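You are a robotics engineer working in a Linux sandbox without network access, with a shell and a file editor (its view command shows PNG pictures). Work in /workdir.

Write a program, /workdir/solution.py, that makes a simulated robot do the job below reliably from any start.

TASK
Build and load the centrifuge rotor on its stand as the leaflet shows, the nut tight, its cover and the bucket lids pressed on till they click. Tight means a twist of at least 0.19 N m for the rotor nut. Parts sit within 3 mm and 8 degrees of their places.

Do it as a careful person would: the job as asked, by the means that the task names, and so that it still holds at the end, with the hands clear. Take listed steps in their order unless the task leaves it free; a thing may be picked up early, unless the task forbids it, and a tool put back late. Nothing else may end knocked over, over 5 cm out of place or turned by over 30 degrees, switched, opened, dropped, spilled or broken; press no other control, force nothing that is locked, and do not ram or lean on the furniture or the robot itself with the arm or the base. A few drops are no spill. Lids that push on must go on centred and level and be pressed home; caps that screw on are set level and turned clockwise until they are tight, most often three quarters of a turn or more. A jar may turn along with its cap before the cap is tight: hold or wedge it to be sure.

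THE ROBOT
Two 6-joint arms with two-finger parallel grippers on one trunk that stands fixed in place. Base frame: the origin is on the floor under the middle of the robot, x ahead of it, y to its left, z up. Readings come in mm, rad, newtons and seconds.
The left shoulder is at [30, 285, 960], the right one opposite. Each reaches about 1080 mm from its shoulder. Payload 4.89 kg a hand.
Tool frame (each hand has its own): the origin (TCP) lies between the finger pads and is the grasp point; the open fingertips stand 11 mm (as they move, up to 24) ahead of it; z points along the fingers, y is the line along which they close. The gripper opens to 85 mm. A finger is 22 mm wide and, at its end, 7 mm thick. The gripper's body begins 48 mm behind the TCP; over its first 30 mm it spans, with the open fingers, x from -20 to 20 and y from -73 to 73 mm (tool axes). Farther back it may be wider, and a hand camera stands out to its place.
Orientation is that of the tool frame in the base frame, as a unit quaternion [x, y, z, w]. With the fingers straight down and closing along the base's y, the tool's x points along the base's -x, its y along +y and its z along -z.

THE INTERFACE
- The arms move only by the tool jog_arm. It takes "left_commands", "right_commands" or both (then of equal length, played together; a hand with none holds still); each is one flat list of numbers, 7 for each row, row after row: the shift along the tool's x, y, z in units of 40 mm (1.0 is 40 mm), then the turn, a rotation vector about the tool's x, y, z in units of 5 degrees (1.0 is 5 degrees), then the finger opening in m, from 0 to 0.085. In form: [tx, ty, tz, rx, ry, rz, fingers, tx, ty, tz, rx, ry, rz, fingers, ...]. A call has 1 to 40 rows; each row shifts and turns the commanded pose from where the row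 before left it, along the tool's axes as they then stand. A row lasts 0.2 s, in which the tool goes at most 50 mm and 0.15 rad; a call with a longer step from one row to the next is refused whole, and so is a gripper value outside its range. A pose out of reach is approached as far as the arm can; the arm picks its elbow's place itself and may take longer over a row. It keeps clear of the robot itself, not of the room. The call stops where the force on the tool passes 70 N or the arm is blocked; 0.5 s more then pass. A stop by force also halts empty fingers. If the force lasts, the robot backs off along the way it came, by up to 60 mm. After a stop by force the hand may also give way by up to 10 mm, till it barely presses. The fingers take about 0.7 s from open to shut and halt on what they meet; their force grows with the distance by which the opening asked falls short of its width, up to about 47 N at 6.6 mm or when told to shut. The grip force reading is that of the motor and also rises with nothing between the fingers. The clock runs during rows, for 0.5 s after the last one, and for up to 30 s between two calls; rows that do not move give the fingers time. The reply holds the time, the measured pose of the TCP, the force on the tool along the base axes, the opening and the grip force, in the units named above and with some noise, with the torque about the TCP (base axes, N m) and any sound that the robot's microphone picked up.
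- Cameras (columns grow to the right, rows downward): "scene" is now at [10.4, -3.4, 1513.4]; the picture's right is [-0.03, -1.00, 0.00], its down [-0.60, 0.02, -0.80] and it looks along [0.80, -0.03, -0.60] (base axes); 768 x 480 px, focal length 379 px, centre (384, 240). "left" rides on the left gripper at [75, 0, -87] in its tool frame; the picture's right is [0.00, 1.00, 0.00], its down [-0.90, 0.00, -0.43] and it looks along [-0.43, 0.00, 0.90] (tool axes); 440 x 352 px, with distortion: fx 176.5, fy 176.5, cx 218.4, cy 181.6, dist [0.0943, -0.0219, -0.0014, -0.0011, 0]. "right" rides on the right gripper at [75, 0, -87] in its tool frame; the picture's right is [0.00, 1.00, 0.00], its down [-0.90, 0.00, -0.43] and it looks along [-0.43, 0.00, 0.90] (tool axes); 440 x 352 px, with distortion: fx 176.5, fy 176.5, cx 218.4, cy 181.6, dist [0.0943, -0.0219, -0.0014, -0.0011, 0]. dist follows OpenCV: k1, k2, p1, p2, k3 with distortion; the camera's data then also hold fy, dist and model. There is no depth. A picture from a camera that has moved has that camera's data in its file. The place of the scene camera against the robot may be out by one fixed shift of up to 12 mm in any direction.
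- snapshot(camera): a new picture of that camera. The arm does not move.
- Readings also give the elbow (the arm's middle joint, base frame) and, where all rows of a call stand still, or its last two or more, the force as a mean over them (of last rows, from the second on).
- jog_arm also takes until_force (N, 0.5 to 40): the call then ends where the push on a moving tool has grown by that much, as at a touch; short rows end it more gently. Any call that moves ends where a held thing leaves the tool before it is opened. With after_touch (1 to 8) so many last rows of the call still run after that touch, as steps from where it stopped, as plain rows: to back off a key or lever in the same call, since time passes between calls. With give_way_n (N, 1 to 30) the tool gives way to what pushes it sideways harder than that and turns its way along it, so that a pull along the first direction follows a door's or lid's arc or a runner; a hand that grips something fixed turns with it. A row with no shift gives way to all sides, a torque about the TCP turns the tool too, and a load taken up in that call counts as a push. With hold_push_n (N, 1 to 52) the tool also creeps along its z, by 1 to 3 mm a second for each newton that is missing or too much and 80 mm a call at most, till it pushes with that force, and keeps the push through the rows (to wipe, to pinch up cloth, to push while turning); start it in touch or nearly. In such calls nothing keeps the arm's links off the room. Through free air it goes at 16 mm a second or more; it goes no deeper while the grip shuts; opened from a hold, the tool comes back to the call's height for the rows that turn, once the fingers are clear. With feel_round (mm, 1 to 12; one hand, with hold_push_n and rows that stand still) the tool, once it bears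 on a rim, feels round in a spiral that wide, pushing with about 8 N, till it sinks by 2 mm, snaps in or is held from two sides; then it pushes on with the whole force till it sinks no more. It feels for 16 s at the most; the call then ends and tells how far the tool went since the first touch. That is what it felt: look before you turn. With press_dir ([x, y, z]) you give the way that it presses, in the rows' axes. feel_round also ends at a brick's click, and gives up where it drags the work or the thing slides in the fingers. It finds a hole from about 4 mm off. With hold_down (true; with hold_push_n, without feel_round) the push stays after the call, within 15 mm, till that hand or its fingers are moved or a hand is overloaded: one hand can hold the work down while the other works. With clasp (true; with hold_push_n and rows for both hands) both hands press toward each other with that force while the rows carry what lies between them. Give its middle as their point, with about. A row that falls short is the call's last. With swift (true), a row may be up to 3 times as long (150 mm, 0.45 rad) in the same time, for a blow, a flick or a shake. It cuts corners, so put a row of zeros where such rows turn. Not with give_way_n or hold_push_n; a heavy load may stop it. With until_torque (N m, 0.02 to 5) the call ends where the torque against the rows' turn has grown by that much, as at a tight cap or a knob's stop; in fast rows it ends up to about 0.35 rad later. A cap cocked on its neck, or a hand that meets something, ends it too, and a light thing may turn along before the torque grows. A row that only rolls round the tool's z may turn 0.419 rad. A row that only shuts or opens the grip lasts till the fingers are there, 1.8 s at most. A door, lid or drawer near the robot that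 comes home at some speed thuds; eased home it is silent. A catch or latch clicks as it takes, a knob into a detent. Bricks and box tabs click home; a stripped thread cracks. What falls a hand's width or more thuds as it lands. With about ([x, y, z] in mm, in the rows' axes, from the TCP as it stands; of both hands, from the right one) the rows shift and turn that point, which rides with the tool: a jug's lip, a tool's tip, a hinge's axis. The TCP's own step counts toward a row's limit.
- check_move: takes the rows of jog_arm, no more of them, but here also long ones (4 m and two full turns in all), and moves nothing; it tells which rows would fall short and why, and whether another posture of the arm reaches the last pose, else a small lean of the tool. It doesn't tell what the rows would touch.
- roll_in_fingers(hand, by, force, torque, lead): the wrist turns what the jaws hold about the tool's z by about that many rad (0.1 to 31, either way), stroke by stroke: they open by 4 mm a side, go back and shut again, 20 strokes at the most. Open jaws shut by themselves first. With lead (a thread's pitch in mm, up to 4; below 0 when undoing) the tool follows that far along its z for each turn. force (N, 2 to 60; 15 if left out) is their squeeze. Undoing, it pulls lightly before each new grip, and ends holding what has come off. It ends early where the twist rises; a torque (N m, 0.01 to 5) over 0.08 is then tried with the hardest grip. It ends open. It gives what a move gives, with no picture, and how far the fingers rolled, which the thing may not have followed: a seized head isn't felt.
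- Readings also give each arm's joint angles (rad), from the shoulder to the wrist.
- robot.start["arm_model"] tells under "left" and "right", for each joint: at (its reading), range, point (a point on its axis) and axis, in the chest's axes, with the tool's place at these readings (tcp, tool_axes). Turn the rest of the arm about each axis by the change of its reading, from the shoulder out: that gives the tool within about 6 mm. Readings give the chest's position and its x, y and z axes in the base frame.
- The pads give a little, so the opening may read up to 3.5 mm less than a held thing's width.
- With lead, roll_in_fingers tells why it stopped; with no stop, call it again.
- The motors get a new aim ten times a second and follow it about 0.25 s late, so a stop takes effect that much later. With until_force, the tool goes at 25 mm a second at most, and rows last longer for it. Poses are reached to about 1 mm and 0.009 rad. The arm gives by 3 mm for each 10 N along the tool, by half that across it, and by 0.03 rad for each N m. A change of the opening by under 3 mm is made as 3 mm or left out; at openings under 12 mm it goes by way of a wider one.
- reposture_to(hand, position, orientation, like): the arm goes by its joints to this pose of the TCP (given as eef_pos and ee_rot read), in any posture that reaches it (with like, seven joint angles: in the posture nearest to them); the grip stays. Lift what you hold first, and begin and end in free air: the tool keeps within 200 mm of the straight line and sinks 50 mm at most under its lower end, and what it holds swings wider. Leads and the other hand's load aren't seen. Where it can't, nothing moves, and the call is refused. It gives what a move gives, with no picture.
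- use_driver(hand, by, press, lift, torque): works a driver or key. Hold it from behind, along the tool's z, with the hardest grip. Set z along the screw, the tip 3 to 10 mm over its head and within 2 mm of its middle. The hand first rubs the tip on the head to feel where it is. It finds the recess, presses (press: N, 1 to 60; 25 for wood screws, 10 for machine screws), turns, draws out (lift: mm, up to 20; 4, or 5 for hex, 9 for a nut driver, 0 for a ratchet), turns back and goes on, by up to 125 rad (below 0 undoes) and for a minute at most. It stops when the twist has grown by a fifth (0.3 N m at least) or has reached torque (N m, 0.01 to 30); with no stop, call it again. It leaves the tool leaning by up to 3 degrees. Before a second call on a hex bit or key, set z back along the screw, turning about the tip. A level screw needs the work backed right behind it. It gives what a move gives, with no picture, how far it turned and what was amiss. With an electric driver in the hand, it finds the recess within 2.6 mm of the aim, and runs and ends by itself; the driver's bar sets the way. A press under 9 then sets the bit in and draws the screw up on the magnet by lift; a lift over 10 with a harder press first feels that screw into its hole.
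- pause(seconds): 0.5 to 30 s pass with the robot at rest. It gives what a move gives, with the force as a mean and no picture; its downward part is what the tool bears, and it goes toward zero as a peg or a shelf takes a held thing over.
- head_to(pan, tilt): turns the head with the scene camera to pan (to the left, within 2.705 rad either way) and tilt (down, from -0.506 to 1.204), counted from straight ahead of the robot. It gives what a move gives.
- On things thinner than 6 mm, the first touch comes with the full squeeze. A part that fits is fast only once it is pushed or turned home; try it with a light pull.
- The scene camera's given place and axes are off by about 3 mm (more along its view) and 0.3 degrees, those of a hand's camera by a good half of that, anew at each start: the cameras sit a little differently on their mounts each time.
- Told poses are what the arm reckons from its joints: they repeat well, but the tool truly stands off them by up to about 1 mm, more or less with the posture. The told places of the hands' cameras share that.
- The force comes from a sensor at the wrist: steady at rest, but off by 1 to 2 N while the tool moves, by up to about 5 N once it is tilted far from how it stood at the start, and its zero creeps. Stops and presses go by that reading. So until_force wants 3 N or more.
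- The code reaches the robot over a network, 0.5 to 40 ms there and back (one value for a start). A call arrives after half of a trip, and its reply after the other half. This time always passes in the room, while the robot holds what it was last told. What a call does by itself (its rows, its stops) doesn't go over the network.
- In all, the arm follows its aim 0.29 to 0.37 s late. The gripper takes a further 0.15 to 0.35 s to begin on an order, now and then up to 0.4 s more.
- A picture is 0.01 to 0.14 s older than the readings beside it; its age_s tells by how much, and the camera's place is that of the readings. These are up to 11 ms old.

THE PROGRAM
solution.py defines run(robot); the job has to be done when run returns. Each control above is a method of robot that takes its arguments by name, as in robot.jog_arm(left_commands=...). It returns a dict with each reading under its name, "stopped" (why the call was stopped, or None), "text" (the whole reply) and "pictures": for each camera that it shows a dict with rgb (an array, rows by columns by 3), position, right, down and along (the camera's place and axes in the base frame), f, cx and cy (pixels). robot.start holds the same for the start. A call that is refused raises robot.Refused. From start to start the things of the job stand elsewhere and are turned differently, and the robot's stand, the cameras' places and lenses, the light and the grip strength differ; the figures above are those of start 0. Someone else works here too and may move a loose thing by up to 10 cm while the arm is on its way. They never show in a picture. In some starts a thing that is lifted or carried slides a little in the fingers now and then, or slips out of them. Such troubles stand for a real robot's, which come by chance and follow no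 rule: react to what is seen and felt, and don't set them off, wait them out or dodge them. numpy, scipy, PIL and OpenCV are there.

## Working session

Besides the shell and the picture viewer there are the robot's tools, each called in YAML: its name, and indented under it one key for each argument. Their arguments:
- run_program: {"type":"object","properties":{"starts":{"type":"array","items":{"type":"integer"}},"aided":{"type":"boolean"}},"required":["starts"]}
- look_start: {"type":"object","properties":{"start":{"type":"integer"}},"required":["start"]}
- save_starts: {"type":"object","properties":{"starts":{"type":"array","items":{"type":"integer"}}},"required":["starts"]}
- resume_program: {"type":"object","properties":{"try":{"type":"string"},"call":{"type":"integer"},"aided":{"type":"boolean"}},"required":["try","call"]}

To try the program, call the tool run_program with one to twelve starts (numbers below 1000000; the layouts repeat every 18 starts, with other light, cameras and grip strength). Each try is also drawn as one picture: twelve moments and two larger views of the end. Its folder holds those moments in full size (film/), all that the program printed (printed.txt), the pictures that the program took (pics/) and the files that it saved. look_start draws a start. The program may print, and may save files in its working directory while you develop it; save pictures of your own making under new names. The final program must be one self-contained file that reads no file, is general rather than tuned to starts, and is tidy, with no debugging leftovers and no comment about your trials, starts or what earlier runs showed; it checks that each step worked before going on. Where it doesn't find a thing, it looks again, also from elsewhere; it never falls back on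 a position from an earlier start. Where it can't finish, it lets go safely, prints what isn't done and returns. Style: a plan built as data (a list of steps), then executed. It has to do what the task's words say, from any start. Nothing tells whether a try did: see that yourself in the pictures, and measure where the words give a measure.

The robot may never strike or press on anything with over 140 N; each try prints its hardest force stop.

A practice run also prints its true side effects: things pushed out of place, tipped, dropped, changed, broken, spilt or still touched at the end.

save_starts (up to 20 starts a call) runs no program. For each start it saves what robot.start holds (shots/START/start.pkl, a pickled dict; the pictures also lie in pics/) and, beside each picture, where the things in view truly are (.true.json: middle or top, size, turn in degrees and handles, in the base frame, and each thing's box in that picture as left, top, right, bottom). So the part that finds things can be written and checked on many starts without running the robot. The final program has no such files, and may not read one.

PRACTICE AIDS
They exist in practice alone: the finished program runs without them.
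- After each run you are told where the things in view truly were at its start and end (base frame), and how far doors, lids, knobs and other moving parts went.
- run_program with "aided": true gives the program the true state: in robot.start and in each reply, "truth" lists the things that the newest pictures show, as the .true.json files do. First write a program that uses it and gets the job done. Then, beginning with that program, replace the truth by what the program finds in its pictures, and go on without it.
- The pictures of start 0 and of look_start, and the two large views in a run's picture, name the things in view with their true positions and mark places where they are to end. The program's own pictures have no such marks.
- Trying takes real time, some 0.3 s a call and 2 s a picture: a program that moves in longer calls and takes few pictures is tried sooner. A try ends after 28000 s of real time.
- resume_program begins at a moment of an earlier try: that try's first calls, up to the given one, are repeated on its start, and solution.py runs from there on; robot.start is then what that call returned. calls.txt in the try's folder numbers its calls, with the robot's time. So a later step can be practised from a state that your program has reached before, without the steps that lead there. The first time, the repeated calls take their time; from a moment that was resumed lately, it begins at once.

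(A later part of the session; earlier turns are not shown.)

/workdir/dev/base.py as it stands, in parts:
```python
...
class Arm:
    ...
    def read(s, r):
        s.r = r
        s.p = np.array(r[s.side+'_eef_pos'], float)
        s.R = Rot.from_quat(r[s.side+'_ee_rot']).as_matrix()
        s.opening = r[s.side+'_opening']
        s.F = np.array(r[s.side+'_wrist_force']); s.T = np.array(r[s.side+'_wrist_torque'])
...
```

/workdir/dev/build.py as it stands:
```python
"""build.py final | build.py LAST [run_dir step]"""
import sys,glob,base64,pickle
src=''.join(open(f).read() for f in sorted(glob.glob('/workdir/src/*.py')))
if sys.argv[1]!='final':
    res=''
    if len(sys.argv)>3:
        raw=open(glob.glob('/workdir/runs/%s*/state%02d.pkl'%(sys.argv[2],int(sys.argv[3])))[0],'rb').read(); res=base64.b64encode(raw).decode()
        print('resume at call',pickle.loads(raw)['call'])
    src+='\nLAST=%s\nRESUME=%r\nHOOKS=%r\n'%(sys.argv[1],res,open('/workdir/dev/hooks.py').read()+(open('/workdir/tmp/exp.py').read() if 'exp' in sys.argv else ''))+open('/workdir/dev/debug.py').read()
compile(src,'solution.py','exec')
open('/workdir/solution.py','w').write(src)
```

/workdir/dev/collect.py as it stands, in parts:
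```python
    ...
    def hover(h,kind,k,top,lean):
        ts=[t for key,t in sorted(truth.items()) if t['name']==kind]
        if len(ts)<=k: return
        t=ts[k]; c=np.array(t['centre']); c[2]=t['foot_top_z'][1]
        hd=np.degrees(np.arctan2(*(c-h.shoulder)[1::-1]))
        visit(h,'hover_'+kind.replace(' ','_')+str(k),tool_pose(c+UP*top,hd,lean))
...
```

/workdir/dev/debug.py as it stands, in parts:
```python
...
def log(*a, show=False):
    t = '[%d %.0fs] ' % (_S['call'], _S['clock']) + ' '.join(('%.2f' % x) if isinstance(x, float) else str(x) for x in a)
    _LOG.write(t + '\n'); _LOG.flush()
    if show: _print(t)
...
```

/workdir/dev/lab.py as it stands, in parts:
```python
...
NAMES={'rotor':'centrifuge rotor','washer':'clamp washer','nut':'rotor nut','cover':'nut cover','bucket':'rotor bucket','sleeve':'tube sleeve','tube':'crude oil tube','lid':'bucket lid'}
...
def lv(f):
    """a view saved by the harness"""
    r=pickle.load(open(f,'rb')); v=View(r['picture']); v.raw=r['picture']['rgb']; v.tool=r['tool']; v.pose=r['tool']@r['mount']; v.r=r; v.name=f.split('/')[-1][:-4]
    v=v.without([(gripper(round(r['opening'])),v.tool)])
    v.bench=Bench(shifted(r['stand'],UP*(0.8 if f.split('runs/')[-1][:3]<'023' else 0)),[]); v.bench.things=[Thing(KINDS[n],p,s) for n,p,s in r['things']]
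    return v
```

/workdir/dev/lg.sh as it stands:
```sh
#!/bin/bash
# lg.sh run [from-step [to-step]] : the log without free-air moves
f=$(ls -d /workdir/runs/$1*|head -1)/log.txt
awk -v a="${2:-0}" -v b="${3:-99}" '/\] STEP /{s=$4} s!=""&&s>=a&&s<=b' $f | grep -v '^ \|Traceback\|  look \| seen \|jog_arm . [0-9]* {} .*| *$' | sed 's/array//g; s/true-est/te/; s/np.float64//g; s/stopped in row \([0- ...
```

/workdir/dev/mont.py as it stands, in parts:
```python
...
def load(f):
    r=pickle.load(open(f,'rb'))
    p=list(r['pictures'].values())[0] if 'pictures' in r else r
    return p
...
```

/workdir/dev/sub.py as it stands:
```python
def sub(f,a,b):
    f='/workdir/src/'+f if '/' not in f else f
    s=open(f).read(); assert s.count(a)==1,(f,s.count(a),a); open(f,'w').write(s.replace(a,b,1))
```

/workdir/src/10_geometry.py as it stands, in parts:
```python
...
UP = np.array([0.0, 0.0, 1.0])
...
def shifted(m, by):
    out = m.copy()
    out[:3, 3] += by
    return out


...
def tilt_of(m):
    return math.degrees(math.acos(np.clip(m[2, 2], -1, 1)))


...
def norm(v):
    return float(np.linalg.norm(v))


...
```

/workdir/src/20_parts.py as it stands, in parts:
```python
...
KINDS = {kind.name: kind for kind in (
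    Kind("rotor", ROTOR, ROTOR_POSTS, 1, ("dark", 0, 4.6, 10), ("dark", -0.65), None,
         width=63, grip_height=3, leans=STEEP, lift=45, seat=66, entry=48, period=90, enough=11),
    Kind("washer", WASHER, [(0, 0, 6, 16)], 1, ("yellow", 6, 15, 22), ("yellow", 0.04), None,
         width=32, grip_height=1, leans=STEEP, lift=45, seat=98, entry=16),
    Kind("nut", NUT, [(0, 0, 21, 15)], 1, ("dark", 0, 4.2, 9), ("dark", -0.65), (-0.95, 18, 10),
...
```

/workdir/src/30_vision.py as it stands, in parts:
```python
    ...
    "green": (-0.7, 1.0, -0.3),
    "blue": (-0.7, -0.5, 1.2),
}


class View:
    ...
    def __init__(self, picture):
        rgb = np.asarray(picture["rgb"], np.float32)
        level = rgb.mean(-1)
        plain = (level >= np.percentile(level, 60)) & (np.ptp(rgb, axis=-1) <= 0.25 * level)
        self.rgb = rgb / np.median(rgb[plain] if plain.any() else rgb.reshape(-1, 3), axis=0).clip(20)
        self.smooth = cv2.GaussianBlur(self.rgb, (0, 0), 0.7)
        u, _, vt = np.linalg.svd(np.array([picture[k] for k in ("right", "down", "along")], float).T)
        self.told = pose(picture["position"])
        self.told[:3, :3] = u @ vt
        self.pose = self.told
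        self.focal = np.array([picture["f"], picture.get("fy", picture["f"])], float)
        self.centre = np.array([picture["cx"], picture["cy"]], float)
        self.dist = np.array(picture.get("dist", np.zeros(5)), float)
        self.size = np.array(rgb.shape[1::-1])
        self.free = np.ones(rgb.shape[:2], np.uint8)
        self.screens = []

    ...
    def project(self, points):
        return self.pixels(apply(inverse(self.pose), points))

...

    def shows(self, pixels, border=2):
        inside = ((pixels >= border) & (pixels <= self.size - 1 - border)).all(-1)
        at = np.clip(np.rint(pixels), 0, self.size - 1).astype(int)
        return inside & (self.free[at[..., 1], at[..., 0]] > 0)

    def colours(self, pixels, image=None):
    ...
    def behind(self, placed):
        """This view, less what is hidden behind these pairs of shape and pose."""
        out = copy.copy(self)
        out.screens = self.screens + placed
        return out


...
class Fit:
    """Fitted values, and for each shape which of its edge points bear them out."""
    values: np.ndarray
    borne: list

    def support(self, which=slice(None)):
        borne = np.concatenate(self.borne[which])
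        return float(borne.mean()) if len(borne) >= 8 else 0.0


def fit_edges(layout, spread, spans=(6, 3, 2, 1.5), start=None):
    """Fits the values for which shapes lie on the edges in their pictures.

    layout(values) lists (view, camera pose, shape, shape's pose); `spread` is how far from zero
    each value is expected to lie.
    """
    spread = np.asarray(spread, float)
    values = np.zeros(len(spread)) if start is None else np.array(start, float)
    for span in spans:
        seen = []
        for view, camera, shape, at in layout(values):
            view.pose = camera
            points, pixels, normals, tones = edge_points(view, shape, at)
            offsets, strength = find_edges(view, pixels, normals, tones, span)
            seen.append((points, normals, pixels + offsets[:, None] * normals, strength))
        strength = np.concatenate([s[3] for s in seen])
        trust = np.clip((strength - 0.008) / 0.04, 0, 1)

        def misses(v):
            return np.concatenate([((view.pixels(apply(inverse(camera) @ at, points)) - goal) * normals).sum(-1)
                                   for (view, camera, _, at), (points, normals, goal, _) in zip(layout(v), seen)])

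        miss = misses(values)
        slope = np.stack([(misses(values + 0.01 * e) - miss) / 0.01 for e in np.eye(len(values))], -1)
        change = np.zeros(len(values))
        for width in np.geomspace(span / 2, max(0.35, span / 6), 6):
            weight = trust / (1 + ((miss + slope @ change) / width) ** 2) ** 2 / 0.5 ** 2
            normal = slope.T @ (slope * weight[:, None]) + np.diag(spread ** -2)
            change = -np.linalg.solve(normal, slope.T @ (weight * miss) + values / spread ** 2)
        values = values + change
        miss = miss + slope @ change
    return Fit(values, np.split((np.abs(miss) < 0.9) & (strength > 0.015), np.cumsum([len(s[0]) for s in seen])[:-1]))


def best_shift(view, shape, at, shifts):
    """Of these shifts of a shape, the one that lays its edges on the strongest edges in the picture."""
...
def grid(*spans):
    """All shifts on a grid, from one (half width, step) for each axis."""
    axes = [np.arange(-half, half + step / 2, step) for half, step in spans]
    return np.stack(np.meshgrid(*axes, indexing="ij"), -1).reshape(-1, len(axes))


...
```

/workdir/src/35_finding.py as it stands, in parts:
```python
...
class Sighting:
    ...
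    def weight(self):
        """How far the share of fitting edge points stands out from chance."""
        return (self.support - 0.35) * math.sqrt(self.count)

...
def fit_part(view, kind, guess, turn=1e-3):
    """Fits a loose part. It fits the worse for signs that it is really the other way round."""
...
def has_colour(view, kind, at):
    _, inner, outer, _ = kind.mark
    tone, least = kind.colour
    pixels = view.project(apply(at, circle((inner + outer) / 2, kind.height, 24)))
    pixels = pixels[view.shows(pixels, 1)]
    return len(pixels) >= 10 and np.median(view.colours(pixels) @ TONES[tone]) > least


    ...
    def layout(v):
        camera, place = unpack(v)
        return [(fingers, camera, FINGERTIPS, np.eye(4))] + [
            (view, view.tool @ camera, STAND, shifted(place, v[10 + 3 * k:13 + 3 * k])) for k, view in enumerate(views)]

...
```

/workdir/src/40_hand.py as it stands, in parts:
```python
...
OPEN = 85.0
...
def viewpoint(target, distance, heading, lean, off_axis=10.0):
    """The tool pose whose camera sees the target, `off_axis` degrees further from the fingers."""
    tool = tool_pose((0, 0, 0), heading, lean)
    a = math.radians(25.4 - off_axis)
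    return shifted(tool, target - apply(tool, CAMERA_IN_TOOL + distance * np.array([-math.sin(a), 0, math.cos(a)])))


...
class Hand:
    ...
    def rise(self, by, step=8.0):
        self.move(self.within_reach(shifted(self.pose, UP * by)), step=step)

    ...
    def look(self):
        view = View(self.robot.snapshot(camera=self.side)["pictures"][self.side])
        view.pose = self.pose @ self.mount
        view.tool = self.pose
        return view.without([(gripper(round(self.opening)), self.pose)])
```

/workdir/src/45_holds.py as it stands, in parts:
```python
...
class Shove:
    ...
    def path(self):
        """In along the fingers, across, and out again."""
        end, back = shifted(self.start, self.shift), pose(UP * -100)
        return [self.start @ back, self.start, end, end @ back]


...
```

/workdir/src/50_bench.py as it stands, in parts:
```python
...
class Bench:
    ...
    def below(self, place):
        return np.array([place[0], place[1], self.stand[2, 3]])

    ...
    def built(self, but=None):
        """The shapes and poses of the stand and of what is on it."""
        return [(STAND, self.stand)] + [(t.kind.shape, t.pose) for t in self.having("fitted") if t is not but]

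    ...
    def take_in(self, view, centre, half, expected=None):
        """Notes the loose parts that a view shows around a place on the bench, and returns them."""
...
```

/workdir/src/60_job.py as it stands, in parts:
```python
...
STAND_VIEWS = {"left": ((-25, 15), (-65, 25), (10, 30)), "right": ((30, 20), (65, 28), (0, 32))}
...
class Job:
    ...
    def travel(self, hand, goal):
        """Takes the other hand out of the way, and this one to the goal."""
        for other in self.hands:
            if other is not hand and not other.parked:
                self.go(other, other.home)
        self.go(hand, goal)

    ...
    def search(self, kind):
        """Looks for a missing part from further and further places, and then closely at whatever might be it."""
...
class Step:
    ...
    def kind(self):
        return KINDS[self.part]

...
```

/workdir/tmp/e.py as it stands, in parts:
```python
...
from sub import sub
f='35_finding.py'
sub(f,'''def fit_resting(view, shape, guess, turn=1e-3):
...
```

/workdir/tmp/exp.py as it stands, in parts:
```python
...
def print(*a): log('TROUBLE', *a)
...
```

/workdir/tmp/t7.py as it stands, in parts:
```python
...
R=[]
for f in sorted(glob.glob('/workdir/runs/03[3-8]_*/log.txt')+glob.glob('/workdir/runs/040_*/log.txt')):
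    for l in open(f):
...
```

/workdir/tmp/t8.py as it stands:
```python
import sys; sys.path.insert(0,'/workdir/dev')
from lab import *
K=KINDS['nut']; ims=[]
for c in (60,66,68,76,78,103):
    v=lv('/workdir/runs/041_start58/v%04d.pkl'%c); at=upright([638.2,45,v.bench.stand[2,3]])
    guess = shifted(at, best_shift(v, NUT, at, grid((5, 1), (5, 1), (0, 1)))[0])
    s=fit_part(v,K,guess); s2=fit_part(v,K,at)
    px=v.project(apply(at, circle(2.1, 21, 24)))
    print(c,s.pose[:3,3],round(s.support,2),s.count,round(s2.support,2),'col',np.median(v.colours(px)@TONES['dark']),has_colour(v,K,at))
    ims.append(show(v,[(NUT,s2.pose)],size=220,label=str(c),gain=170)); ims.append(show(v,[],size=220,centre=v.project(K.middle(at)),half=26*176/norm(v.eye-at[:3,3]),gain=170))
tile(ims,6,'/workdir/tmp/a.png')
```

View /workdir/tmp/a.png

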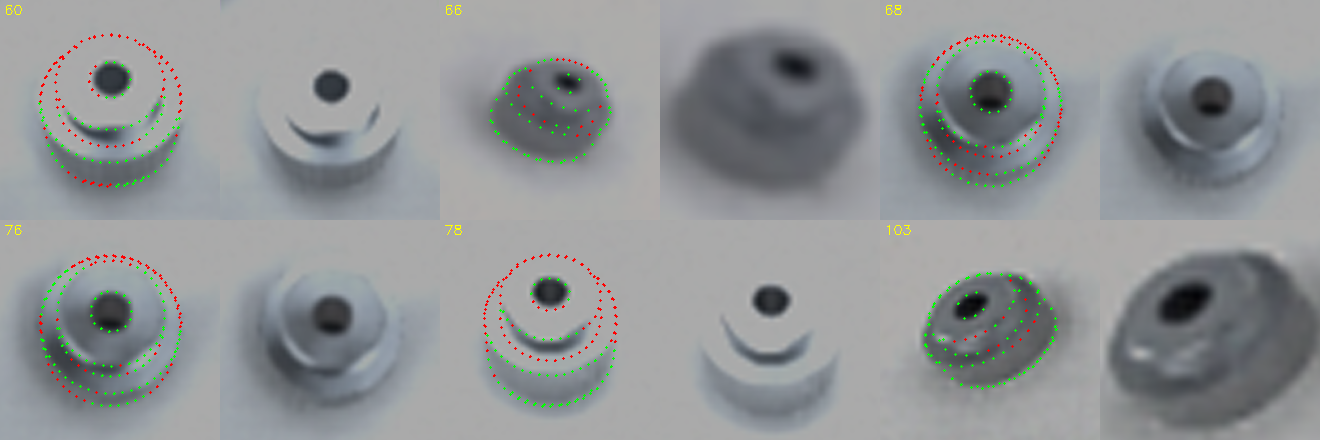

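```bash
cd /workdir && cat > tmp/t9.py <<'E'
import sys; sys.path.insert(0,'/workdir/dev')
from lab import *
import multiprocessing as mp, re
for c in (60,68,78):
    v=lv('/workdir/runs/041_start58/v%04d.pkl'%c); p=np.rint(v.project([638.2,45,921])).astype(int)
    print(c,v.raw[p[1]-12:p[1]+28:4,p[0]+9].tolist(),(v.raw.min(-1)>=250).mean())
# hover views: the look that follows a choose
H=[]
for d in sorted(glob.glob('/workdir/runs/02[679]_*')+glob.glob('/workdir/runs/03[02]_*')+glob.glob('/workdir/runs/04[01]_*')):
    L=open(d+'/log.txt').read().splitlines()
    for i,l in enumerate(L):
        m=re.search(r' choose (left|right) (\w+) at \[([^]]*)\] tilt 0',l)
        if m:
            n=next((x for x in L[i:i+8] if ' look ' in x),None)
            if n: H.append((d+'/v%04d.pkl'%int(n[1:n.index(' ')]),m[2],[float(x) for x in m[3].split()]))
def one(h):
    f,name,c=h
    try: v=lv(f)
    except Exception: return None
    K=KINDS[name]; T=[t for t in v.bench.things if t.kind is K and t.state=='loose' and norm(t.middle-c)<3]
    if not T: return None
    tr=[t for t in v.r['truth'] or [] if t['name']==NAMES[name] and norm(T[0].middle-t['centre'])<6 and t['tilt']<4]
    if not tr and name!='lid': return None
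    w=v.behind(v.bench.built()); at=T[0].pose
    guess = shifted(at, best_shift(w, K.shape, at, grid((5, 1), (5, 1), (0, 1)))[0])
    s=fit_part(w,K,guess,4 if name=='rotor' else 1e-3)
    return f,name,at,s.support,s.count,has_colour(w,K,s.pose),(v.raw.min(-1)>=250).mean()
with mp.Pool(2) as p: R=[r for r in p.map(one,H,20) if r]
pickle.dump(R,open('/workdir/tmp/hover.pkl','wb'))
for n in KINDS:
    A=np.array([r[3:] for r in R if r[1]==n],float); print(n.ljust(7),len(A),'sup',np.percentile(A[:,0],[0,2,5,10,25,50]),'uncoloured',(A[:,2]==0).sum(),'sat',np.percentile(A[:,3],[50,75,90,100]))
print([(r[0][14:-4],r[1],round(r[3],2),round(r[6],2)) for r in sorted(R,key=lambda r:r[3])[:24]])
E
time python3 tmp/t9.py
```

```text
60 [[255, 255, 255], [218, 224, 231], [254, 255, 255], [255, 255, 255], [255, 255, 255], [255, 255, 255], [255, 255, 255], [255, 255, 255], [254, 254, 254], [255, 254, 255]] 0.4645725723140496
68 [[90, 97, 105], [177, 186, 198], [132, 139, 150], [153, 164, 176], [183, 196, 211], [233, 248, 255], [237, 248, 252], [255, 255, 255], [255, 255, 255], [255, 255, 255]] 0.4062370867768595
78 [[254, 255, 255], [188, 199, 211], [255, 255, 255], [254, 254, 255], [255, 254, 255], [255, 255, 255], [254, 255, 253], [255, 255, 255], [254, 253, 254], [254, 255, 255]] 0.36331353305785125
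rotor   64 sup [0.64 0.66 0.67 0.7  0.72 0.75] uncoloured 0 sat [0.   0.   0.04 0.27]
washer  68 sup [0.67 0.7  0.74 0.75 0.86 1.  ] uncoloured 0 sat [0.   0.   0.08 0.3 ]
nut     68 sup [0.43 0.54 0.6  0.67 0.73 0.78] uncoloured 0 sat [0.   0.   0.12 0.46]
cover   59 sup [0.63 0.73 0.85 0.88 0.92 0.94] uncoloured 0 sat [0.   0.   0.04 0.54]
bucket  522 sup [0.55 0.7  0.76 0.81 0.86 0.91] uncoloured 0 sat [0.   0.01 0.05 0.48]
sleeve  179 sup [0.53 0.88 0.93 0.96 0.99 1.  ] uncoloured 0 sat [0.   0.   0.04 0.47]
tube    153 sup [0.85 0.91 0.95 0.96 1.   1.  ] uncoloured 0 sat [0.   0.   0.04 0.59]
lid     148 sup [0.06 0.48 0.72 0.79 0.83 0.86] uncoloured 4 sat [0.   0.   0.   0.55]
[('027_start11/v0983', 'lid', 0.06, np.float64(0.0)), ('032_start29/v0405', 'lid', 0.09, np.float64(0.0)), ('041_start58/v0060', 'nut', 0.43, np.float64(0.46)), ('030_start25/v0386', 'lid', 0.45, np.float64(0.0)), ('030_start25/v0490', 'lid', 0.48, np.float64(0.0)), ('040_start40/v0523', 'lid', 0.51, np.float64(0.0)), ('040_start47/v0341', 'sleeve', 0.53, np.float64(0.05)), ('030_start21/v0077', 'nut', 0.54, np.float64(0.26)), ('041_start58/v0106', 'nut', 0.54, np.float64(0.44)), ('040_start41/v0922', 'bucket', 0.55, np.float64(0.0)), ('032_start31/v0061', 'nut', 0.58, np.float64(0.0)), ('027_start13/v0215', 'bucket', 0.61, np.float64(0.01)), ('040_start40/v0481', 'lid', 0.62, np.float64(0.04)), ('040_start47/v0078', 'cover', 0.63, np.float64(0.01)), ('030_start25/v0149', 'bucket', 0.64, np.float64(0.0)), ('027_start9/v0027', 'rotor', 0.64, np.float64(0.0)), ('030_start21/v0129', 'nut', 0.64, np.float64(0.33)), ('041_start50/v0143', 'bucket', 0.65, np.float64(0.0)), ('041_start50/v0145', 'bucket', 0.65, np.float64(0.0)), ('029_start9/v0027', 'rotor', 0.66, np.float64(0.0)), ('027_start5/v0045',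 'washer', 0.67, np.float64(0.0)), ('030_start24/v0062', 'nut', 0.67, np.float64(0.3)), ('030_start22/v0029', 'rotor', 0.67, np.float64(0.0)), ('027_start9/v0041', 'rotor', 0.67, np.float64(0.01))]
real	0m30.498s
user	0m57.879s
sys	0m1.598s
```

```bash
cd /workdir && cp -r src tmp/src_before_glare && python3 - <<'E'
import sys; sys.path.insert(0,'dev')
from sub import sub
sub('30_vision.py','''    "blue": (-0.7, -0.5, 1.2),
}
''','''    "blue": (-0.7, -0.5, 1.2),
}
CHANCE = 0.35  # the share of a shape's edge points that may fit where the shape is not
''')
sub('30_vision.py','''        self.smooth = cv2.GaussianBlur(self.rgb, (0, 0), 0.7)
''','''        self.smooth = cv2.GaussianBlur(self.rgb, (0, 0), 0.7)
        self.glare = cv2.blur(rgb.min(-1), (3, 3)) >= 248
''')
sub('30_vision.py','''    def shows(self, pixels, border=2):
        inside = ((pixels >= border) & (pixels <= self.size - 1 - border)).all(-1)
        at = np.clip(np.rint(pixels), 0, self.size - 1).astype(int)
        return inside & (self.free[at[..., 1], at[..., 0]] > 0)
''','''    def index(self, pixels):
        at = np.clip(np.rint(pixels), 0, self.size - 1).astype(int)
        return at[..., 1], at[..., 0]

    def shows(self, pixels, border=2):
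        inside = ((pixels >= border) & (pixels <= self.size - 1 - border)).all(-1)
        return inside & (self.free[self.index(pixels)] > 0)
''')
sub('30_vision.py','''    """Fitted values, and for each shape which of its edge points bear them out."""''',
'''    """Fitted values, and for each shape how far each of its edge points bears them out."""''')
sub('30_vision.py','''    each value is expected to lie.
    """''','''    each value is expected to lie. An edge of no set tone may be lost in glare, where it counts as chance.
    """''')
sub('30_vision.py','''        seen = []
        for view, camera, shape, at in layout(values):''','''        seen, glaring = [], []
        for view, camera, shape, at in layout(values):''')
sub('30_vision.py','''            seen.append((points, normals, pixels + offsets[:, None] * normals, strength))
''','''            seen.append((points, normals, pixels + offsets[:, None] * normals, strength))
            glaring.append(view.glare[view.index(pixels)] & ~tones.any(-1))
''')
sub('30_vision.py','''    return Fit(values, np.split((np.abs(miss) < 0.9) & (strength > 0.015), np.cumsum([len(s[0]) for s in seen])[:-1]))''',
'''    borne = np.where((np.abs(miss) < 0.9) & (strength > 0.015), 1, CHANCE * np.concatenate(glaring))
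    return Fit(values, np.split(borne, np.cumsum([len(s[0]) for s in seen])[:-1]))''')
sub('35_finding.py','(self.support - 0.35) * math.sqrt','(self.support - CHANCE) * math.sqrt')
E
python3 tmp/t8.py; python3 tmp/t9.py | tail -9 | sed 's/np.float64//g'
cat > tmp/t10.py <<'E'
# true and false finds in all clipped views, with and without the glare rule
import sys; sys.path.insert(0,'/workdir/dev')
from lab import *
import multiprocessing as mp
files=sorted(glob.glob('/workdir/runs/03[02]_*/v*.pkl')+glob.glob('/workdir/runs/04[01]_*/v*.pkl'))
def sat(f):
    r=pickle.load(open(f,'rb')); return r['load'] is None and r['truth'] is not None and (np.asarray(r['picture']['rgb']).min(-1)>=250).mean()>0.12
def one(f):
    out=[]
    for on in (0,1):
        v=lv(f); B=v.bench
        if not on: v.glare=v.glare&False
        B.things=[t for t in B.things if t.state=='fitted' and t.kind.name not in ('nut','cover')]; B.upset={KINDS['nut']}
        row=[]
        for t in B.take_in(v,B.below(v.tool[:3,3]),250):
            if t.kind.name not in ('nut','rotor'): continue
            tr=[q for q in v.r['truth'] if q['name']==NAMES[t.kind.name] and norm((t.middle-q['centre']))<8]
            row.append((t.kind.name,t.state,'true' if tr and abs(tr[0]['tilt']-tilt_of(t.pose))<15 else 'turned' if tr else 'false'))
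        out.append(row)
    return f,out
with mp.Pool(2) as p:
    F=[f for f,s in zip(files,p.map(sat,files,50)) if s]; print(len(F),Counter(f.split('/')[3] for f in F)); 
    F=[f for f in F if not any(n=='nut' and s=='fitted' for n,_,s in pickle.load(open(f,'rb'))['things'])]; print(len(F))
    R=p.map(one,F[:150],3)
for k in (0,1): print(sorted(Counter(x for _,o in R for x in o[k]).items()))
E
time python3 tmp/t10.py
```

```text
60 [638.26  44.98 899.96] 0.58 170 0.58 col -0.35696566283702846 True
66 [637.44  42.97 899.92] 0.78 79 0.78 col -0.44443514943122864 True
68 [638.13  44.84 899.87] 0.59 179 0.59 col -0.34313607156276704 True
76 [638.54  44.53 899.86] 0.67 177 0.67 col -0.3425579905509949 True
78 [637.94  45.08 899.87] 0.58 163 0.58 col -0.33246414363384247 True
103 [638.2   45.04 899.91] 0.87 106 0.87 col -0.19399822384119034 True
rotor   64 sup [0.64 0.66 0.67 0.7  0.72 0.75] uncoloured 0 sat [0.   0.   0.04 0.27]
washer  68 sup [0.67 0.7  0.74 0.75 0.86 1.  ] uncoloured 0 sat [0.   0.   0.08 0.3 ]
nut     68 sup [0.57 0.6  0.65 0.7  0.74 0.79] uncoloured 0 sat [0.   0.   0.12 0.46]
cover   59 sup [0.63 0.73 0.85 0.88 0.92 0.94] uncoloured 0 sat [0.   0.   0.04 0.54]
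bucket  522 sup [0.55 0.7  0.76 0.81 0.86 0.91] uncoloured 0 sat [0.   0.01 0.05 0.48]
sleeve  179 sup [0.53 0.88 0.93 0.96 0.99 1.  ] uncoloured 0 sat [0.   0.   0.04 0.47]
tube    153 sup [0.85 0.91 0.95 0.96 1.   1.  ] uncoloured 0 sat [0.   0.   0.04 0.59]
lid     148 sup [0.06 0.48 0.72 0.79 0.83 0.86] uncoloured 4 sat [0.   0.   0.   0.55]
[('027_start11/v0983', 'lid', 0.06, (0.0)), ('032_start29/v0405', 'lid', 0.09, (0.0)), ('030_start25/v0386', 'lid', 0.45, (0.0)), ('030_start25/v0490', 'lid', 0.48, (0.0)), ('040_start40/v0523', 'lid', 0.51, (0.0)), ('040_start47/v0341', 'sleeve', 0.53, (0.05)), ('040_start41/v0922', 'bucket', 0.55, (0.0)), ('041_start58/v0060', 'nut', 0.57, (0.46)), ('032_start31/v0061', 'nut', 0.58, (0.0)), ('027_start13/v0215', 'bucket', 0.61, (0.01)), ('040_start40/v0481', 'lid', 0.62, (0.04)), ('040_start47/v0078', 'cover', 0.63, (0.01)), ('030_start25/v0149', 'bucket', 0.64, (0.0)), ('027_start9/v0027', 'rotor', 0.64, (0.0)), ('030_start21/v0077', 'nut', 0.64, (0.26)), ('041_start58/v0106', 'nut', 0.64, (0.44)), ('041_start50/v0143', 'bucket', 0.65, (0.0)), ('041_start50/v0145', 'bucket', 0.65, (0.0)), ('029_start9/v0027', 'rotor', 0.66, (0.0)), ('027_start5/v0045', 'washer', 0.67, (0.0)), ('030_start22/v0029', 'rotor', 0.67, (0.0)), ('027_start9/v0041', 'rotor', 0.67, (0.01)), ('027_start13/v0108', 'nut', 0.67, (0.02)), ('030_start25/v0031', 'rotor', 0.68, (0.0))]
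Still running in the background as job /tmp/bash_jobs.1000/b281520febeb (pid 4225).
```

```bash
cd /workdir && cat > tmp/margins.py <<'E'
import re,glob,sys,numpy as np
from collections import defaultdict
np.set_printoptions(suppress=True,precision=2,linewidth=170)
G=defaultdict(list)
for pre in sys.argv[1:]:
  for f in sorted(glob.glob('/workdir/runs/%s_*/log.txt'%pre)):
    L=open(f).read().splitlines(); part=None; run=f.split('/')[3]
    for i,l in enumerate(L):
        c=l[1:l.find(' ')]
        if '] STEP' in l: part=l.split()[4]
        if ' calibrated' in l: G['calib'].append((float(l.split()[-1]),run,c))
        if ' grip [' in l: G['grip '+part].append((float(re.search(r'sup (\S+)',l)[1]),run,c))
        if ' RESULT' in l:
            s=next(x for x in L[i::-1] if ' sight ' in x); G['seated '+part].append((float(re.search(r'sup (\S+)',s)[1]),run,c))
        if ' lowered True' in l: G['lowered '+part].append((-float(l.split()[-1]),run,c))
for k in sorted(G):
    A=np.array([x[0] for x in G[k]]); print(k.ljust(15),len(A),np.percentile(A,[0,2,10,50]),[x[1][:3]+x[1][9:]+':'+x[2] for x in sorted(G[k])[:3]])
E
python3 tmp/margins.py 029 032 041
```

```text
calib           64 [0.91 0.92 0.93 0.94] ['0298:21', '02914:21', '0299:21']
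grip bucket     297 [0.36 0.62 0.68 0.93] ['03237:194', '03237:513', '0299:225']
grip cover      64 [0.67 0.91 0.97 1.  ] ['02917:93', '03237:89', '03229:91']
grip lid        252 [0.61 0.65 0.71 0.79] ['03229:363', '03234:377', '0298:418']
grip nut        68 [0.58 0.58 0.62 0.69] ['02916:71', '0292:127', '04151:70']
grip rotor      64 [0.54 0.55 0.59 0.66] ['04155:35', '04158:34', '02914:35']
grip sleeve     248 [0.64 0.68 0.72 0.82] ['02915:255', '02914:265', '02914:249']
grip tube       254 [0.59 0.68 0.92 1.  ] ['04157:259', '03233:422', '03226:295']
grip washer     65 [0.65 0.78 0.93 1.  ] ['04158:52', '04149:51', '04152:51']
lowered bucket  125 [-9.78 -8.13 -7.77 -7.1 ] ['0292:241', '03229:123', '02916:180']
lowered cover   32 [-3.7  -3.04 -2.63 -2.12] ['02917:96', '02914:94', '03232:91']
lowered lid     124 [-3.66 -2.71 -2.09 -1.6 ] ['04159:402', '03230:387', '03230:362']
lowered nut     32 [-10.07  -9.2   -8.24  -7.58] ['04155:72', '0299:84', '04153:75']
lowered rotor   32 [-10.52 -10.43 -10.04  -8.71] ['04158:39', '0298:39', '03230:39']
lowered sleeve  124 [-7.51 -7.34 -7.08 -6.24] ['03236:216', '03226:216', '03228:251']
lowered tube    124 [-2.74 -2.37 -1.7  -0.87] ['0292:354', '04159:313', '02915:292']
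lowered washer  32 [-0.92 -0.9  -0.77 -0.2 ] ['04152:54', '02914:59', '0299:60']
seated bucket   125 [0.57 0.63 0.69 0.79] ['03233:183', '03233:124', '03235:135']
seated cover    32 [0.93 0.93 0.93 1.  ] ['03226:106', '03233:101', '03236:109']
seated lid      124 [0.61 0.66 0.73 0.8 ] ['02916:348', '02916:372', '04152:355']
seated nut      32 [0.52 0.58 0.66 0.79] ['04152:78', '04153:81', '02917:82']
seated rotor    32 [0.7  0.72 0.76 0.8 ] ['04158:42', '0298:42', '02914:43']
seated sleeve   124 [0.86 0.89 0.92 0.99] ['0298:311', '04152:246', '04151:198']
seated tube     124 [0.81 0.91 0.96 1.  ] ['03233:429', '04148:281', '04150:319']
seated washer   32 [0.68 0.72 0.82 0.93] ['04158:58', '03233:58', '02916:62']
```

```bash
cd /workdir && tail -n 5 /tmp/bash_jobs.1000/b281520febeb/stdout | cut -c1-900; W=210 dev/lg.sh 041_start58 0 0 | tail -12; W=210 dev/lg.sh 041_start55 2 2 | tail -14
```

```text
[('027_start11/v0983', 'lid', 0.06, (0.0)), ('032_start29/v0405', 'lid', 0.09, (0.0)), ('030_start25/v0386', 'lid', 0.45, (0.0)), ('030_start25/v0490', 'lid', 0.48, (0.0)), ('040_start40/v0523', 'lid', 0.51, (0.0)), ('040_start47/v0341', 'sleeve', 0.53, (0.05)), ('040_start41/v0922', 'bucket', 0.55, (0.0)), ('041_start58/v0060', 'nut', 0.57, (0.46)), ('032_start31/v0061', 'nut', 0.58, (0.0)), ('027_start13/v0215', 'bucket', 0.61, (0.01)), ('040_start40/v0481', 'lid', 0.62, (0.04)), ('040_start47/v0078', 'cover', 0.63, (0.01)), ('030_start25/v0149', 'bucket', 0.64, (0.0)), ('027_start9/v0027', 'rotor', 0.64, (0.0)), ('030_start21/v0077', 'nut', 0.64, (0.26)), ('041_start58/v0106', 'nut', 0.64, (0.44)), ('041_start50/v0143', 'bucket', 0.65, (0.0)), ('041_start50/v0145', 'bucket', 0.65, (0.0)), ('029_start9/v0027', 'rotor', 0.66, (0.0)), ('027_start5/v0045', 'washer', 0.67, (0.0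)), ('030_st
245 Counter({'030_start21': 66, '041_start58': 52, '041_start52': 20, '032_start33': 16, '040_start43': 14, '040_start41': 11, '030_start24': 10, '030_start18': 8, '041_start57': 8, '040_start47': 7, '041_start49': 7, '032_start35': 6, '040_start42': 5, '030_start20': 4, '030_start23': 4, '041_start48': 3, '040_start40': 2, '041_start53': 1, '041_start59': 1})
77
[(('nut', 'loose', 'false'), 6), (('nut', 'loose', 'true'), 18), (('nut', 'loose', 'turned'), 5), (('nut', 'unsure', 'false'), 32), (('nut', 'unsure', 'true'), 4), (('nut', 'unsure', 'turned'), 2), (('rotor', 'loose', 'true'), 11)]
[(('nut', 'loose', 'false'), 7), (('nut', 'loose', 'true'), 21), (('nut', 'loose', 'turned'), 4), (('nut', 'unsure', 'false'), 26), (('nut', 'unsure', 'true'), 6), (('nut', 'unsure', 'turned'), 6), (('rotor', 'loose', 'true'), 11), (('rotor', 'unsure', 'false'), 1)]
[25 69s] STEP 0 rotor None
[25 69s] choose left rotor at [718. 296. 916.] tilt 0: h-1 l0 -> [821. 50. 966.] tilt 0 h0 l0 merit 34.7
[29 84s] jog_arm l 13 {'until_force': 8} [717.1 296.4 921.3] F [-0.1 -0.1 0.5] o 79.20 | 
[34 90s] grip [0.82 0.38 0.16] tilt 0.5 sup 0.55 523 te [-0.52 -0.42 0.43] dyaw -0.3 tilt 0
[36 95s] grip [-0.4 0.05 0.94] tilt 0.7 sup 0.65 516 te [-1.03 -0.38 1.81] dyaw 0.1 tilt 0
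[36 95s] sight [-0.57 0.31 -0.65] sup 0.91 rotor [] None
[38 102s] jog_arm l 27 {'until_force': 6} [820.6 50.7 997.4] F [ 1.3 -0.3 -3.3] o 62.40 | touch@24
[39 103s] lowered True 10.52
[42 107s] sight [-0.31 0.41 -1.22] sup 0.70 rotor [1.6] ('rotor', ([ 0., 0., 66.]), 'te [-0.77 -0.57 1.3 ] dyaw 0.4 tilt 0')
[42 107s] RESULT rotor None [([820.0, 50.0], [966.0, 998.0], -88.0, 0)]
[59 137s] STEP 2 nut None
[59 137s] choose left nut at [697. 68. 912.] tilt 0: h-30 l0 -> [ 821. 50. 1005.] tilt 0 h-30 l0 merit 24.8
[63 145s] jog_arm l 11 {'until_force': 8} [696.8 69.5 927.1] F [ 1.2 -0.7 -0.2] o 45.50 | 
[67 150s] grip [-0.35 -0.08 0.32] tilt 0.1 sup 0.61 152 te [-1.16 -0.9 -1.42] dyaw 0.0 tilt 0
[69 154s] grip [-0.72 -0.01 0.82] tilt 0.4 sup 0.71 153 te [-1.57 -0.85 -0.63] dyaw 0.0 tilt 0
[69 154s] sight [-0.23 0.14 -0.9 ] sup 0.75 rotor [-0.4] None
[71 157s] jog_arm l 9 {'until_force': 4} [ 820.3 51.1 1039.9] F [ 0.7 0.6 -1.8] o 29.60 | touch@4
[72 158s] lowered True 10.07
[73 227s] roll_in_fingers l 0 {'hand': 'left', 'by': 31, 'force': 20, 'torque': 0.3, 'lead': 1.25} [ 821.4 50.3 1038.1] F [ 0.1 -0.1 -1.4] o 44.40 | fingers rolled: 18.151 strokes: 7
[74 292s] roll_in_fingers l 0 {'hand': 'left', 'by': 31, 'force': 20, 'torque': 0.3, 'lead': 1.25} [ 820.5 51.1 1035.3] F [ 0.1 -0.2 0.3] o 44.40 | fingers rolled: 15.708 strokes: 6
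[75 340s] roll_in_fingers l 0 {'hand': 'left', 'by': 31, 'force': 20, 'torque': 0.3, 'lead': 1.25} [ 820.8 51.2 1034.6] F [-0.1 0.8 -1.1] o 44.00 | fingers rolled: 6.301 strokes: 5 stopped: the twist at the wri
[78 344s] sight [ 0.05 0.46 -0.34] sup 0.74 rotor [-0.4] ('nut', ([ 0.5 , 0.28, 104.32]), 'te [-1.61 -1.17 -0.65] dyaw 0.0 tilt 0')
[78 344s] RESULT nut None [([820.0, 50.0], [1004.0, 1025.0], 154.0, 0)]
```

```bash
cd /workdir && cat > tmp/exp.py <<'E'
def experiment(job, robot, L, R):
    B = job.bench
    for h in sorted((L, R), key=lambda h: h.parked):
        h.asked = h.opening
        if not h.parked: h.rise(70)
    B.rack = np.vstack([B.rack, [*(B.stand[:3, 3] + UP * 175), 110]])
    for hand in sorted((L, R), key=lambda h: h.parked):
        hand.asked = OPEN
        for heading, lean in STAND_VIEWS[hand.side]:
            job.travel(hand, viewpoint(B.stand[:3, 3] + UP * 115, 250, heading, lean, 5))
            hand.look()
    log('END', show=True)
E
python3 dev/build.py 20 040_start46 7 exp
```

```text
resume at call 233
```

resume_program:
  try: "040_start46"
  call: 247
  aided: true

```text
start 46: the program ran to its end; ended at 744 s after 14 calls; force stops 0; side effects: none; picture: runs/042_start46/film.png
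truly, at the start (base frame, mm): centrifuge rotor middle [697.0, 284.0, 916.0], turned -80.0 degrees; clamp washer middle [674.0, 68.0, 903.0], turned -97.0 degrees; rotor bucket middle [938.0, -100.0, 939.0], turned -79.0 degrees; tube sleeve middle [835.0, -132.0, 923.0], turned -117.0 degrees; crude oil tube middle [847.0, 369.0, 956.0], turned -61.0 degrees; rotor bucket middle [884.0, -228.0, 939.0], turned -84.0 degrees; tube sleeve middle [764.0, -108.0, 923.0], turned -93.0 degrees; crude oil tube middle [873.0, 320.0, 956.0], turned -61.0 degrees; rotor bucket middle [893.0, -306.0, 939.0], turned -67.0 degrees; tube sleeve middle [759.0, -193.0, 923.0], turned -69.0 degrees; crude oil tube middle [900.0, 271.0, 956.0], turned -61.0 degrees; rotor bucket middle [904.0, -397.0, 939.0], turned -76.0 degrees; tube sleeve middle [718.0, -321.0, 923.0], turned -104.0 degrees; crude oil tube middle [927.0, 222.0, 956.0], turned -61.0 degrees; rotor nut middle [695.0, 129.0, 910.0], turned -93.0 degrees; nut cover middle [600.0, -57.0, 906.0], turned -124.0 degrees
truly, at the end (base frame, mm): centrifuge rotor middle [820.0, 50.0, 982.0], turned -91.0 degrees; clamp washer middle [820.0, 50.0, 1001.0], turned -54.0 degrees; rotor bucket middle [821.0, 117.0, 961.0], turned -91.0 degrees; tube sleeve middle [835.0, -132.0, 923.0], turned -117.0 degrees; crude oil tube middle [847.0, 369.0, 956.0], turned -61.0 degrees; rotor bucket middle [819.0, -16.0, 961.0], turned -90.0 degrees; tube sleeve middle [764.0, -108.0, 923.0], turned -93.0 degrees; crude oil tube middle [873.0, 320.0, 956.0], turned -61.0 degrees; rotor bucket middle [885.0, 49.0, 961.0], turned -1.0 degrees; tube sleeve middle [759.0, -193.0, 923.0], turned -69.0 degrees; crude oil tube middle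 [900.0, 271.0, 956.0], turned -61.0 degrees; rotor bucket middle [757.0, 1.0, 954.0], turned -43.0 degrees; tube sleeve middle [718.0, -321.0, 923.0], turned -104.0 degrees; crude oil tube middle [927.0, 222.0, 956.0], turned -61.0 degrees; rotor nut middle [820.0, 50.0, 1015.0], turned -97.0 degrees; nut cover middle [820.0, 50.0, 1025.0], turned -114.0 degrees
[247 744s] END
```

```bash
cd /workdir && python3 dev/build.py 20 040_start41 5 exp
```

```text
resume at call 662
```

resume_program:
  try: "040_start41"
  call: 677
  aided: true

```text
start 41: the program ran to its end; ended at 2617 s after 14 calls; force stops 0; side effects: none; picture: runs/043_start41/film.png
truly, at the start (base frame, mm): centrifuge rotor middle [692.0, 346.0, 916.0], turned -95.0 degrees; clamp washer middle [596.0, 53.0, 903.0], turned -58.0 degrees; rotor bucket middle [894.0, -113.0, 939.0], turned -107.0 degrees; tube sleeve middle [761.0, -116.0, 923.0], turned -55.0 degrees; crude oil tube middle [901.0, 451.0, 956.0], turned -112.0 degrees; rotor bucket middle [859.0, -224.0, 939.0], turned -102.0 degrees; tube sleeve middle [749.0, -224.0, 923.0], turned -105.0 degrees; crude oil tube middle [881.0, 399.0, 956.0], turned -112.0 degrees; rotor bucket middle [963.0, -207.0, 939.0], turned -117.0 degrees; tube sleeve middle [760.0, -301.0, 923.0], turned -77.0 degrees; crude oil tube middle [860.0, 347.0, 956.0], turned -112.0 degrees; rotor bucket middle [969.0, -394.0, 939.0], turned -94.0 degrees; tube sleeve middle [766.0, -394.0, 923.0], turned -122.0 degrees; crude oil tube middle [840.0, 295.0, 956.0], turned -112.0 degrees; rotor nut middle [672.0, 179.0, 910.0], turned -62.0 degrees; nut cover middle [627.0, -41.0, 906.0], turned -58.0 degrees
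truly, at the end (base frame, mm): centrifuge rotor middle [820.0, 50.0, 982.0], turned 90.0 degrees; clamp washer middle [820.0, 50.0, 1001.0], turned -52.0 degrees; rotor bucket middle [886.0, 51.0, 960.0], turned -179.0 degrees; tube sleeve middle [761.0, -116.0, 923.0], turned -55.0 degrees; crude oil tube middle [901.0, 451.0, 956.0], turned -112.0 degrees; rotor bucket middle [859.0, -224.0, 939.0], turned -102.0 degrees; tube sleeve middle [749.0, -224.0, 923.0], turned -105.0 degrees; crude oil tube middle [881.0, 399.0, 956.0], turned -112.0 degrees; rotor bucket middle [832.0, 117.0, 1006.0], turned -89.0 degrees; tube sleeve middle [760.0, -301.0, 923.0], turned -77.0 degrees; crude oil tube middle [860.0, 347.0, 956.0], turned -112.0 degrees; rotor bucket middle [969.0, -394.0, 939.0], turned -94.0 degrees; tube sleeve middle [766.0, -394.0, 923.0], turned -122.0 degrees; crude oil tube middle [840.0, 295.0, 956.0], turned -112.0 degrees; rotor nut middle [820.0, 50.0, 1015.0], turned -68.0 degrees; nut cover middle [820.0, 50.0, 1025.0], turned -47.0 degrees
[676 2617s] END
```

```bash
cd /workdir && python3 dev/build.py 20 040_start40 16 exp
```

```text
resume at call 321
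```

resume_program:
  try: "040_start40"
  call: 333
  aided: true

```text
start 40: the program ran to its end; ended at 905 s after 14 calls; force stops 0; side effects: none; picture: runs/044_start40/film.png
truly, at the start (base frame, mm): centrifuge rotor middle [717.0, 296.0, 916.0], turned -92.0 degrees; clamp washer middle [745.0, 174.0, 903.0], turned -119.0 degrees; rotor bucket middle [865.0, -117.0, 939.0], turned -62.0 degrees; tube sleeve middle [780.0, -129.0, 923.0], turned -84.0 degrees; crude oil tube middle [941.0, 349.0, 956.0], turned -116.0 degrees; rotor bucket middle [883.0, -206.0, 939.0], turned -88.0 degrees; tube sleeve middle [773.0, -228.0, 923.0], turned -57.0 degrees; crude oil tube middle [917.0, 298.0, 956.0], turned -116.0 degrees; rotor bucket middle [884.0, -290.0, 939.0], turned -90.0 degrees; tube sleeve middle [771.0, -299.0, 923.0], turned -103.0 degrees; crude oil tube middle [893.0, 248.0, 956.0], turned -116.0 degrees; rotor bucket middle [891.0, -426.0, 939.0], turned -93.0 degrees; tube sleeve middle [796.0, -375.0, 923.0], turned -111.0 degrees; crude oil tube middle [869.0, 197.0, 956.0], turned -116.0 degrees; rotor nut middle [638.0, 44.0, 910.0], turned -111.0 degrees; nut cover middle [703.0, 50.0, 906.0], turned -77.0 degrees
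truly, at the end (base frame, mm): centrifuge rotor middle [820.0, 50.0, 982.0], turned -90.0 degrees; clamp washer middle [820.0, 50.0, 1001.0], turned -108.0 degrees; rotor bucket middle [886.0, 50.0, 961.0], turned 0.0 degrees; tube sleeve middle [886.0, 50.0, 985.0], turned -70.0 degrees; crude oil tube middle [755.0, 50.0, 979.0], turned -151.0 degrees; rotor bucket middle [820.0, 116.0, 961.0], turned -91.0 degrees; tube sleeve middle [755.0, 50.0, 985.0], turned -45.0 degrees; rotor bucket middle [820.0, -15.0, 961.0], turned -90.0 degrees; tube sleeve middle [820.0, -15.0, 985.0], turned -99.0 degrees; crude oil tube middle [886.0, 49.0, 979.0], turned -156.0 degrees; rotor bucket middle [754.0, 50.0, 961.0], turned 0.0 degrees; tube sleeve middle [820.0, 116.0, 985.0], turned -61.0 degrees; crude oil tube middle [819.0, 116.0, 979.0], turned -116.0 degrees; rotor nut middle [820.0, 50.0, 1015.0], turned -109.0 degrees; nut cover middle [820.0, 50.0, 1025.0], turned -98.0 degrees; bucket lid middle [803.0, -13.0, 1037.0], turned -82.0 degrees
[335 905s] END
```

```bash
cd /workdir && python3 dev/build.py 20 040_start40 17 exp
```

```text
resume at call 403
```

resume_program:
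  try: "040_start40"
  call: 414
  aided: true

```text
start 40: the program ran to its end; ended at 1253 s after 14 calls; force stops 0; side effects: none; picture: runs/045_start40/film.png
truly, at the start (base frame, mm): centrifuge rotor middle [717.0, 296.0, 916.0], turned -92.0 degrees; clamp washer middle [745.0, 174.0, 903.0], turned -119.0 degrees; rotor bucket middle [865.0, -117.0, 939.0], turned -62.0 degrees; tube sleeve middle [780.0, -129.0, 923.0], turned -84.0 degrees; crude oil tube middle [941.0, 349.0, 956.0], turned -116.0 degrees; rotor bucket middle [883.0, -206.0, 939.0], turned -88.0 degrees; tube sleeve middle [773.0, -228.0, 923.0], turned -57.0 degrees; crude oil tube middle [917.0, 298.0, 956.0], turned -116.0 degrees; rotor bucket middle [884.0, -290.0, 939.0], turned -90.0 degrees; tube sleeve middle [771.0, -299.0, 923.0], turned -103.0 degrees; crude oil tube middle [893.0, 248.0, 956.0], turned -116.0 degrees; rotor bucket middle [891.0, -426.0, 939.0], turned -93.0 degrees; tube sleeve middle [796.0, -375.0, 923.0], turned -111.0 degrees; crude oil tube middle [869.0, 197.0, 956.0], turned -116.0 degrees; rotor nut middle [638.0, 44.0, 910.0], turned -111.0 degrees; nut cover middle [703.0, 50.0, 906.0], turned -77.0 degrees
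truly, at the end (base frame, mm): centrifuge rotor middle [820.0, 50.0, 982.0], turned -90.0 degrees; clamp washer middle [820.0, 50.0, 1001.0], turned -108.0 degrees; rotor bucket middle [886.0, 49.0, 961.0], turned 0.0 degrees; crude oil tube middle [755.0, 50.0, 979.0], turned -151.0 degrees; rotor bucket middle [821.0, 116.0, 961.0], turned -91.0 degrees; tube sleeve middle [755.0, 50.0, 985.0], turned -43.0 degrees; crude oil tube middle [820.0, -16.0, 979.0], turned -165.0 degrees; rotor bucket middle [820.0, -15.0, 961.0], turned -90.0 degrees; tube sleeve middle [820.0, -16.0, 986.0], turned -98.0 degrees; rotor bucket middle [754.0, 50.0, 961.0], turned 0.0 degrees; tube sleeve middle [820.0, 116.0, 985.0], turned -61.0 degrees; crude oil tube middle [820.0, 116.0, 979.0], turned -116.0 degrees; rotor nut middle [820.0, 50.0, 1015.0], turned -109.0 degrees; nut cover middle [820.0, 50.0, 1025.0], turned -98.0 degrees; bucket lid middle [763.0, -72.0, 924.0], turned -105.0 degrees; bucket lid middle [886.0, 49.0, 1014.0], turned -108.0 degrees
[417 1252s] END
```

```bash
cd /workdir && python3 dev/build.py 20 040_start41 9 exp
```

```text
resume at call 954
```

resume_program:
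  try: "040_start41"
  call: 966
  aided: true

```text
start 41: the program ran to its end; ended at 3398 s after 16 calls; force stops 0; side effects: none; picture: runs/046_start41/film.png
truly, at the start (base frame, mm): centrifuge rotor middle [692.0, 346.0, 916.0], turned -95.0 degrees; clamp washer middle [596.0, 53.0, 903.0], turned -58.0 degrees; rotor bucket middle [894.0, -113.0, 939.0], turned -107.0 degrees; tube sleeve middle [761.0, -116.0, 923.0], turned -55.0 degrees; crude oil tube middle [901.0, 451.0, 956.0], turned -112.0 degrees; rotor bucket middle [859.0, -224.0, 939.0], turned -102.0 degrees; tube sleeve middle [749.0, -224.0, 923.0], turned -105.0 degrees; crude oil tube middle [881.0, 399.0, 956.0], turned -112.0 degrees; rotor bucket middle [963.0, -207.0, 939.0], turned -117.0 degrees; tube sleeve middle [760.0, -301.0, 923.0], turned -77.0 degrees; crude oil tube middle [860.0, 347.0, 956.0], turned -112.0 degrees; rotor bucket middle [969.0, -394.0, 939.0], turned -94.0 degrees; tube sleeve middle [766.0, -394.0, 923.0], turned -122.0 degrees; crude oil tube middle [840.0, 295.0, 956.0], turned -112.0 degrees; rotor nut middle [672.0, 179.0, 910.0], turned -62.0 degrees; nut cover middle [627.0, -41.0, 906.0], turned -58.0 degrees
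truly, at the end (base frame, mm): centrifuge rotor middle [820.0, 50.0, 982.0], turned 93.0 degrees; clamp washer middle [820.0, 50.0, 1001.0], turned -50.0 degrees; rotor bucket middle [886.0, 53.0, 960.0], turned -177.0 degrees; tube sleeve middle [814.0, -168.0, 919.0], turned -69.0 degrees; crude oil tube middle [903.0, 433.0, 956.0], turned -101.0 degrees; rotor bucket middle [779.0, -50.0, 923.0], turned 90.0 degrees; tube sleeve middle [853.0, 83.0, 929.0], turned -54.0 degrees; crude oil tube middle [892.0, 378.0, 956.0], turned -101.0 degrees; rotor bucket middle [771.0, 230.0, 923.0], turned -44.0 degrees; tube sleeve middle [760.0, -301.0, 923.0], turned -77.0 degrees; crude oil tube middle [881.0, 323.0, 956.0], turned -102.0 degrees; rotor bucket middle [817.0, 116.0, 960.0], turned -86.0 degrees; tube sleeve middle [766.0, -394.0, 923.0], turned -122.0 degrees; crude oil tube middle [872.0, 267.0, 957.0], turned -113.0 degrees; rotor nut middle [820.0, 50.0, 1015.0], turned -68.0 degrees; nut cover middle [820.0, 50.0, 1025.0], turned -47.0 degrees
[970 3398s] END
```

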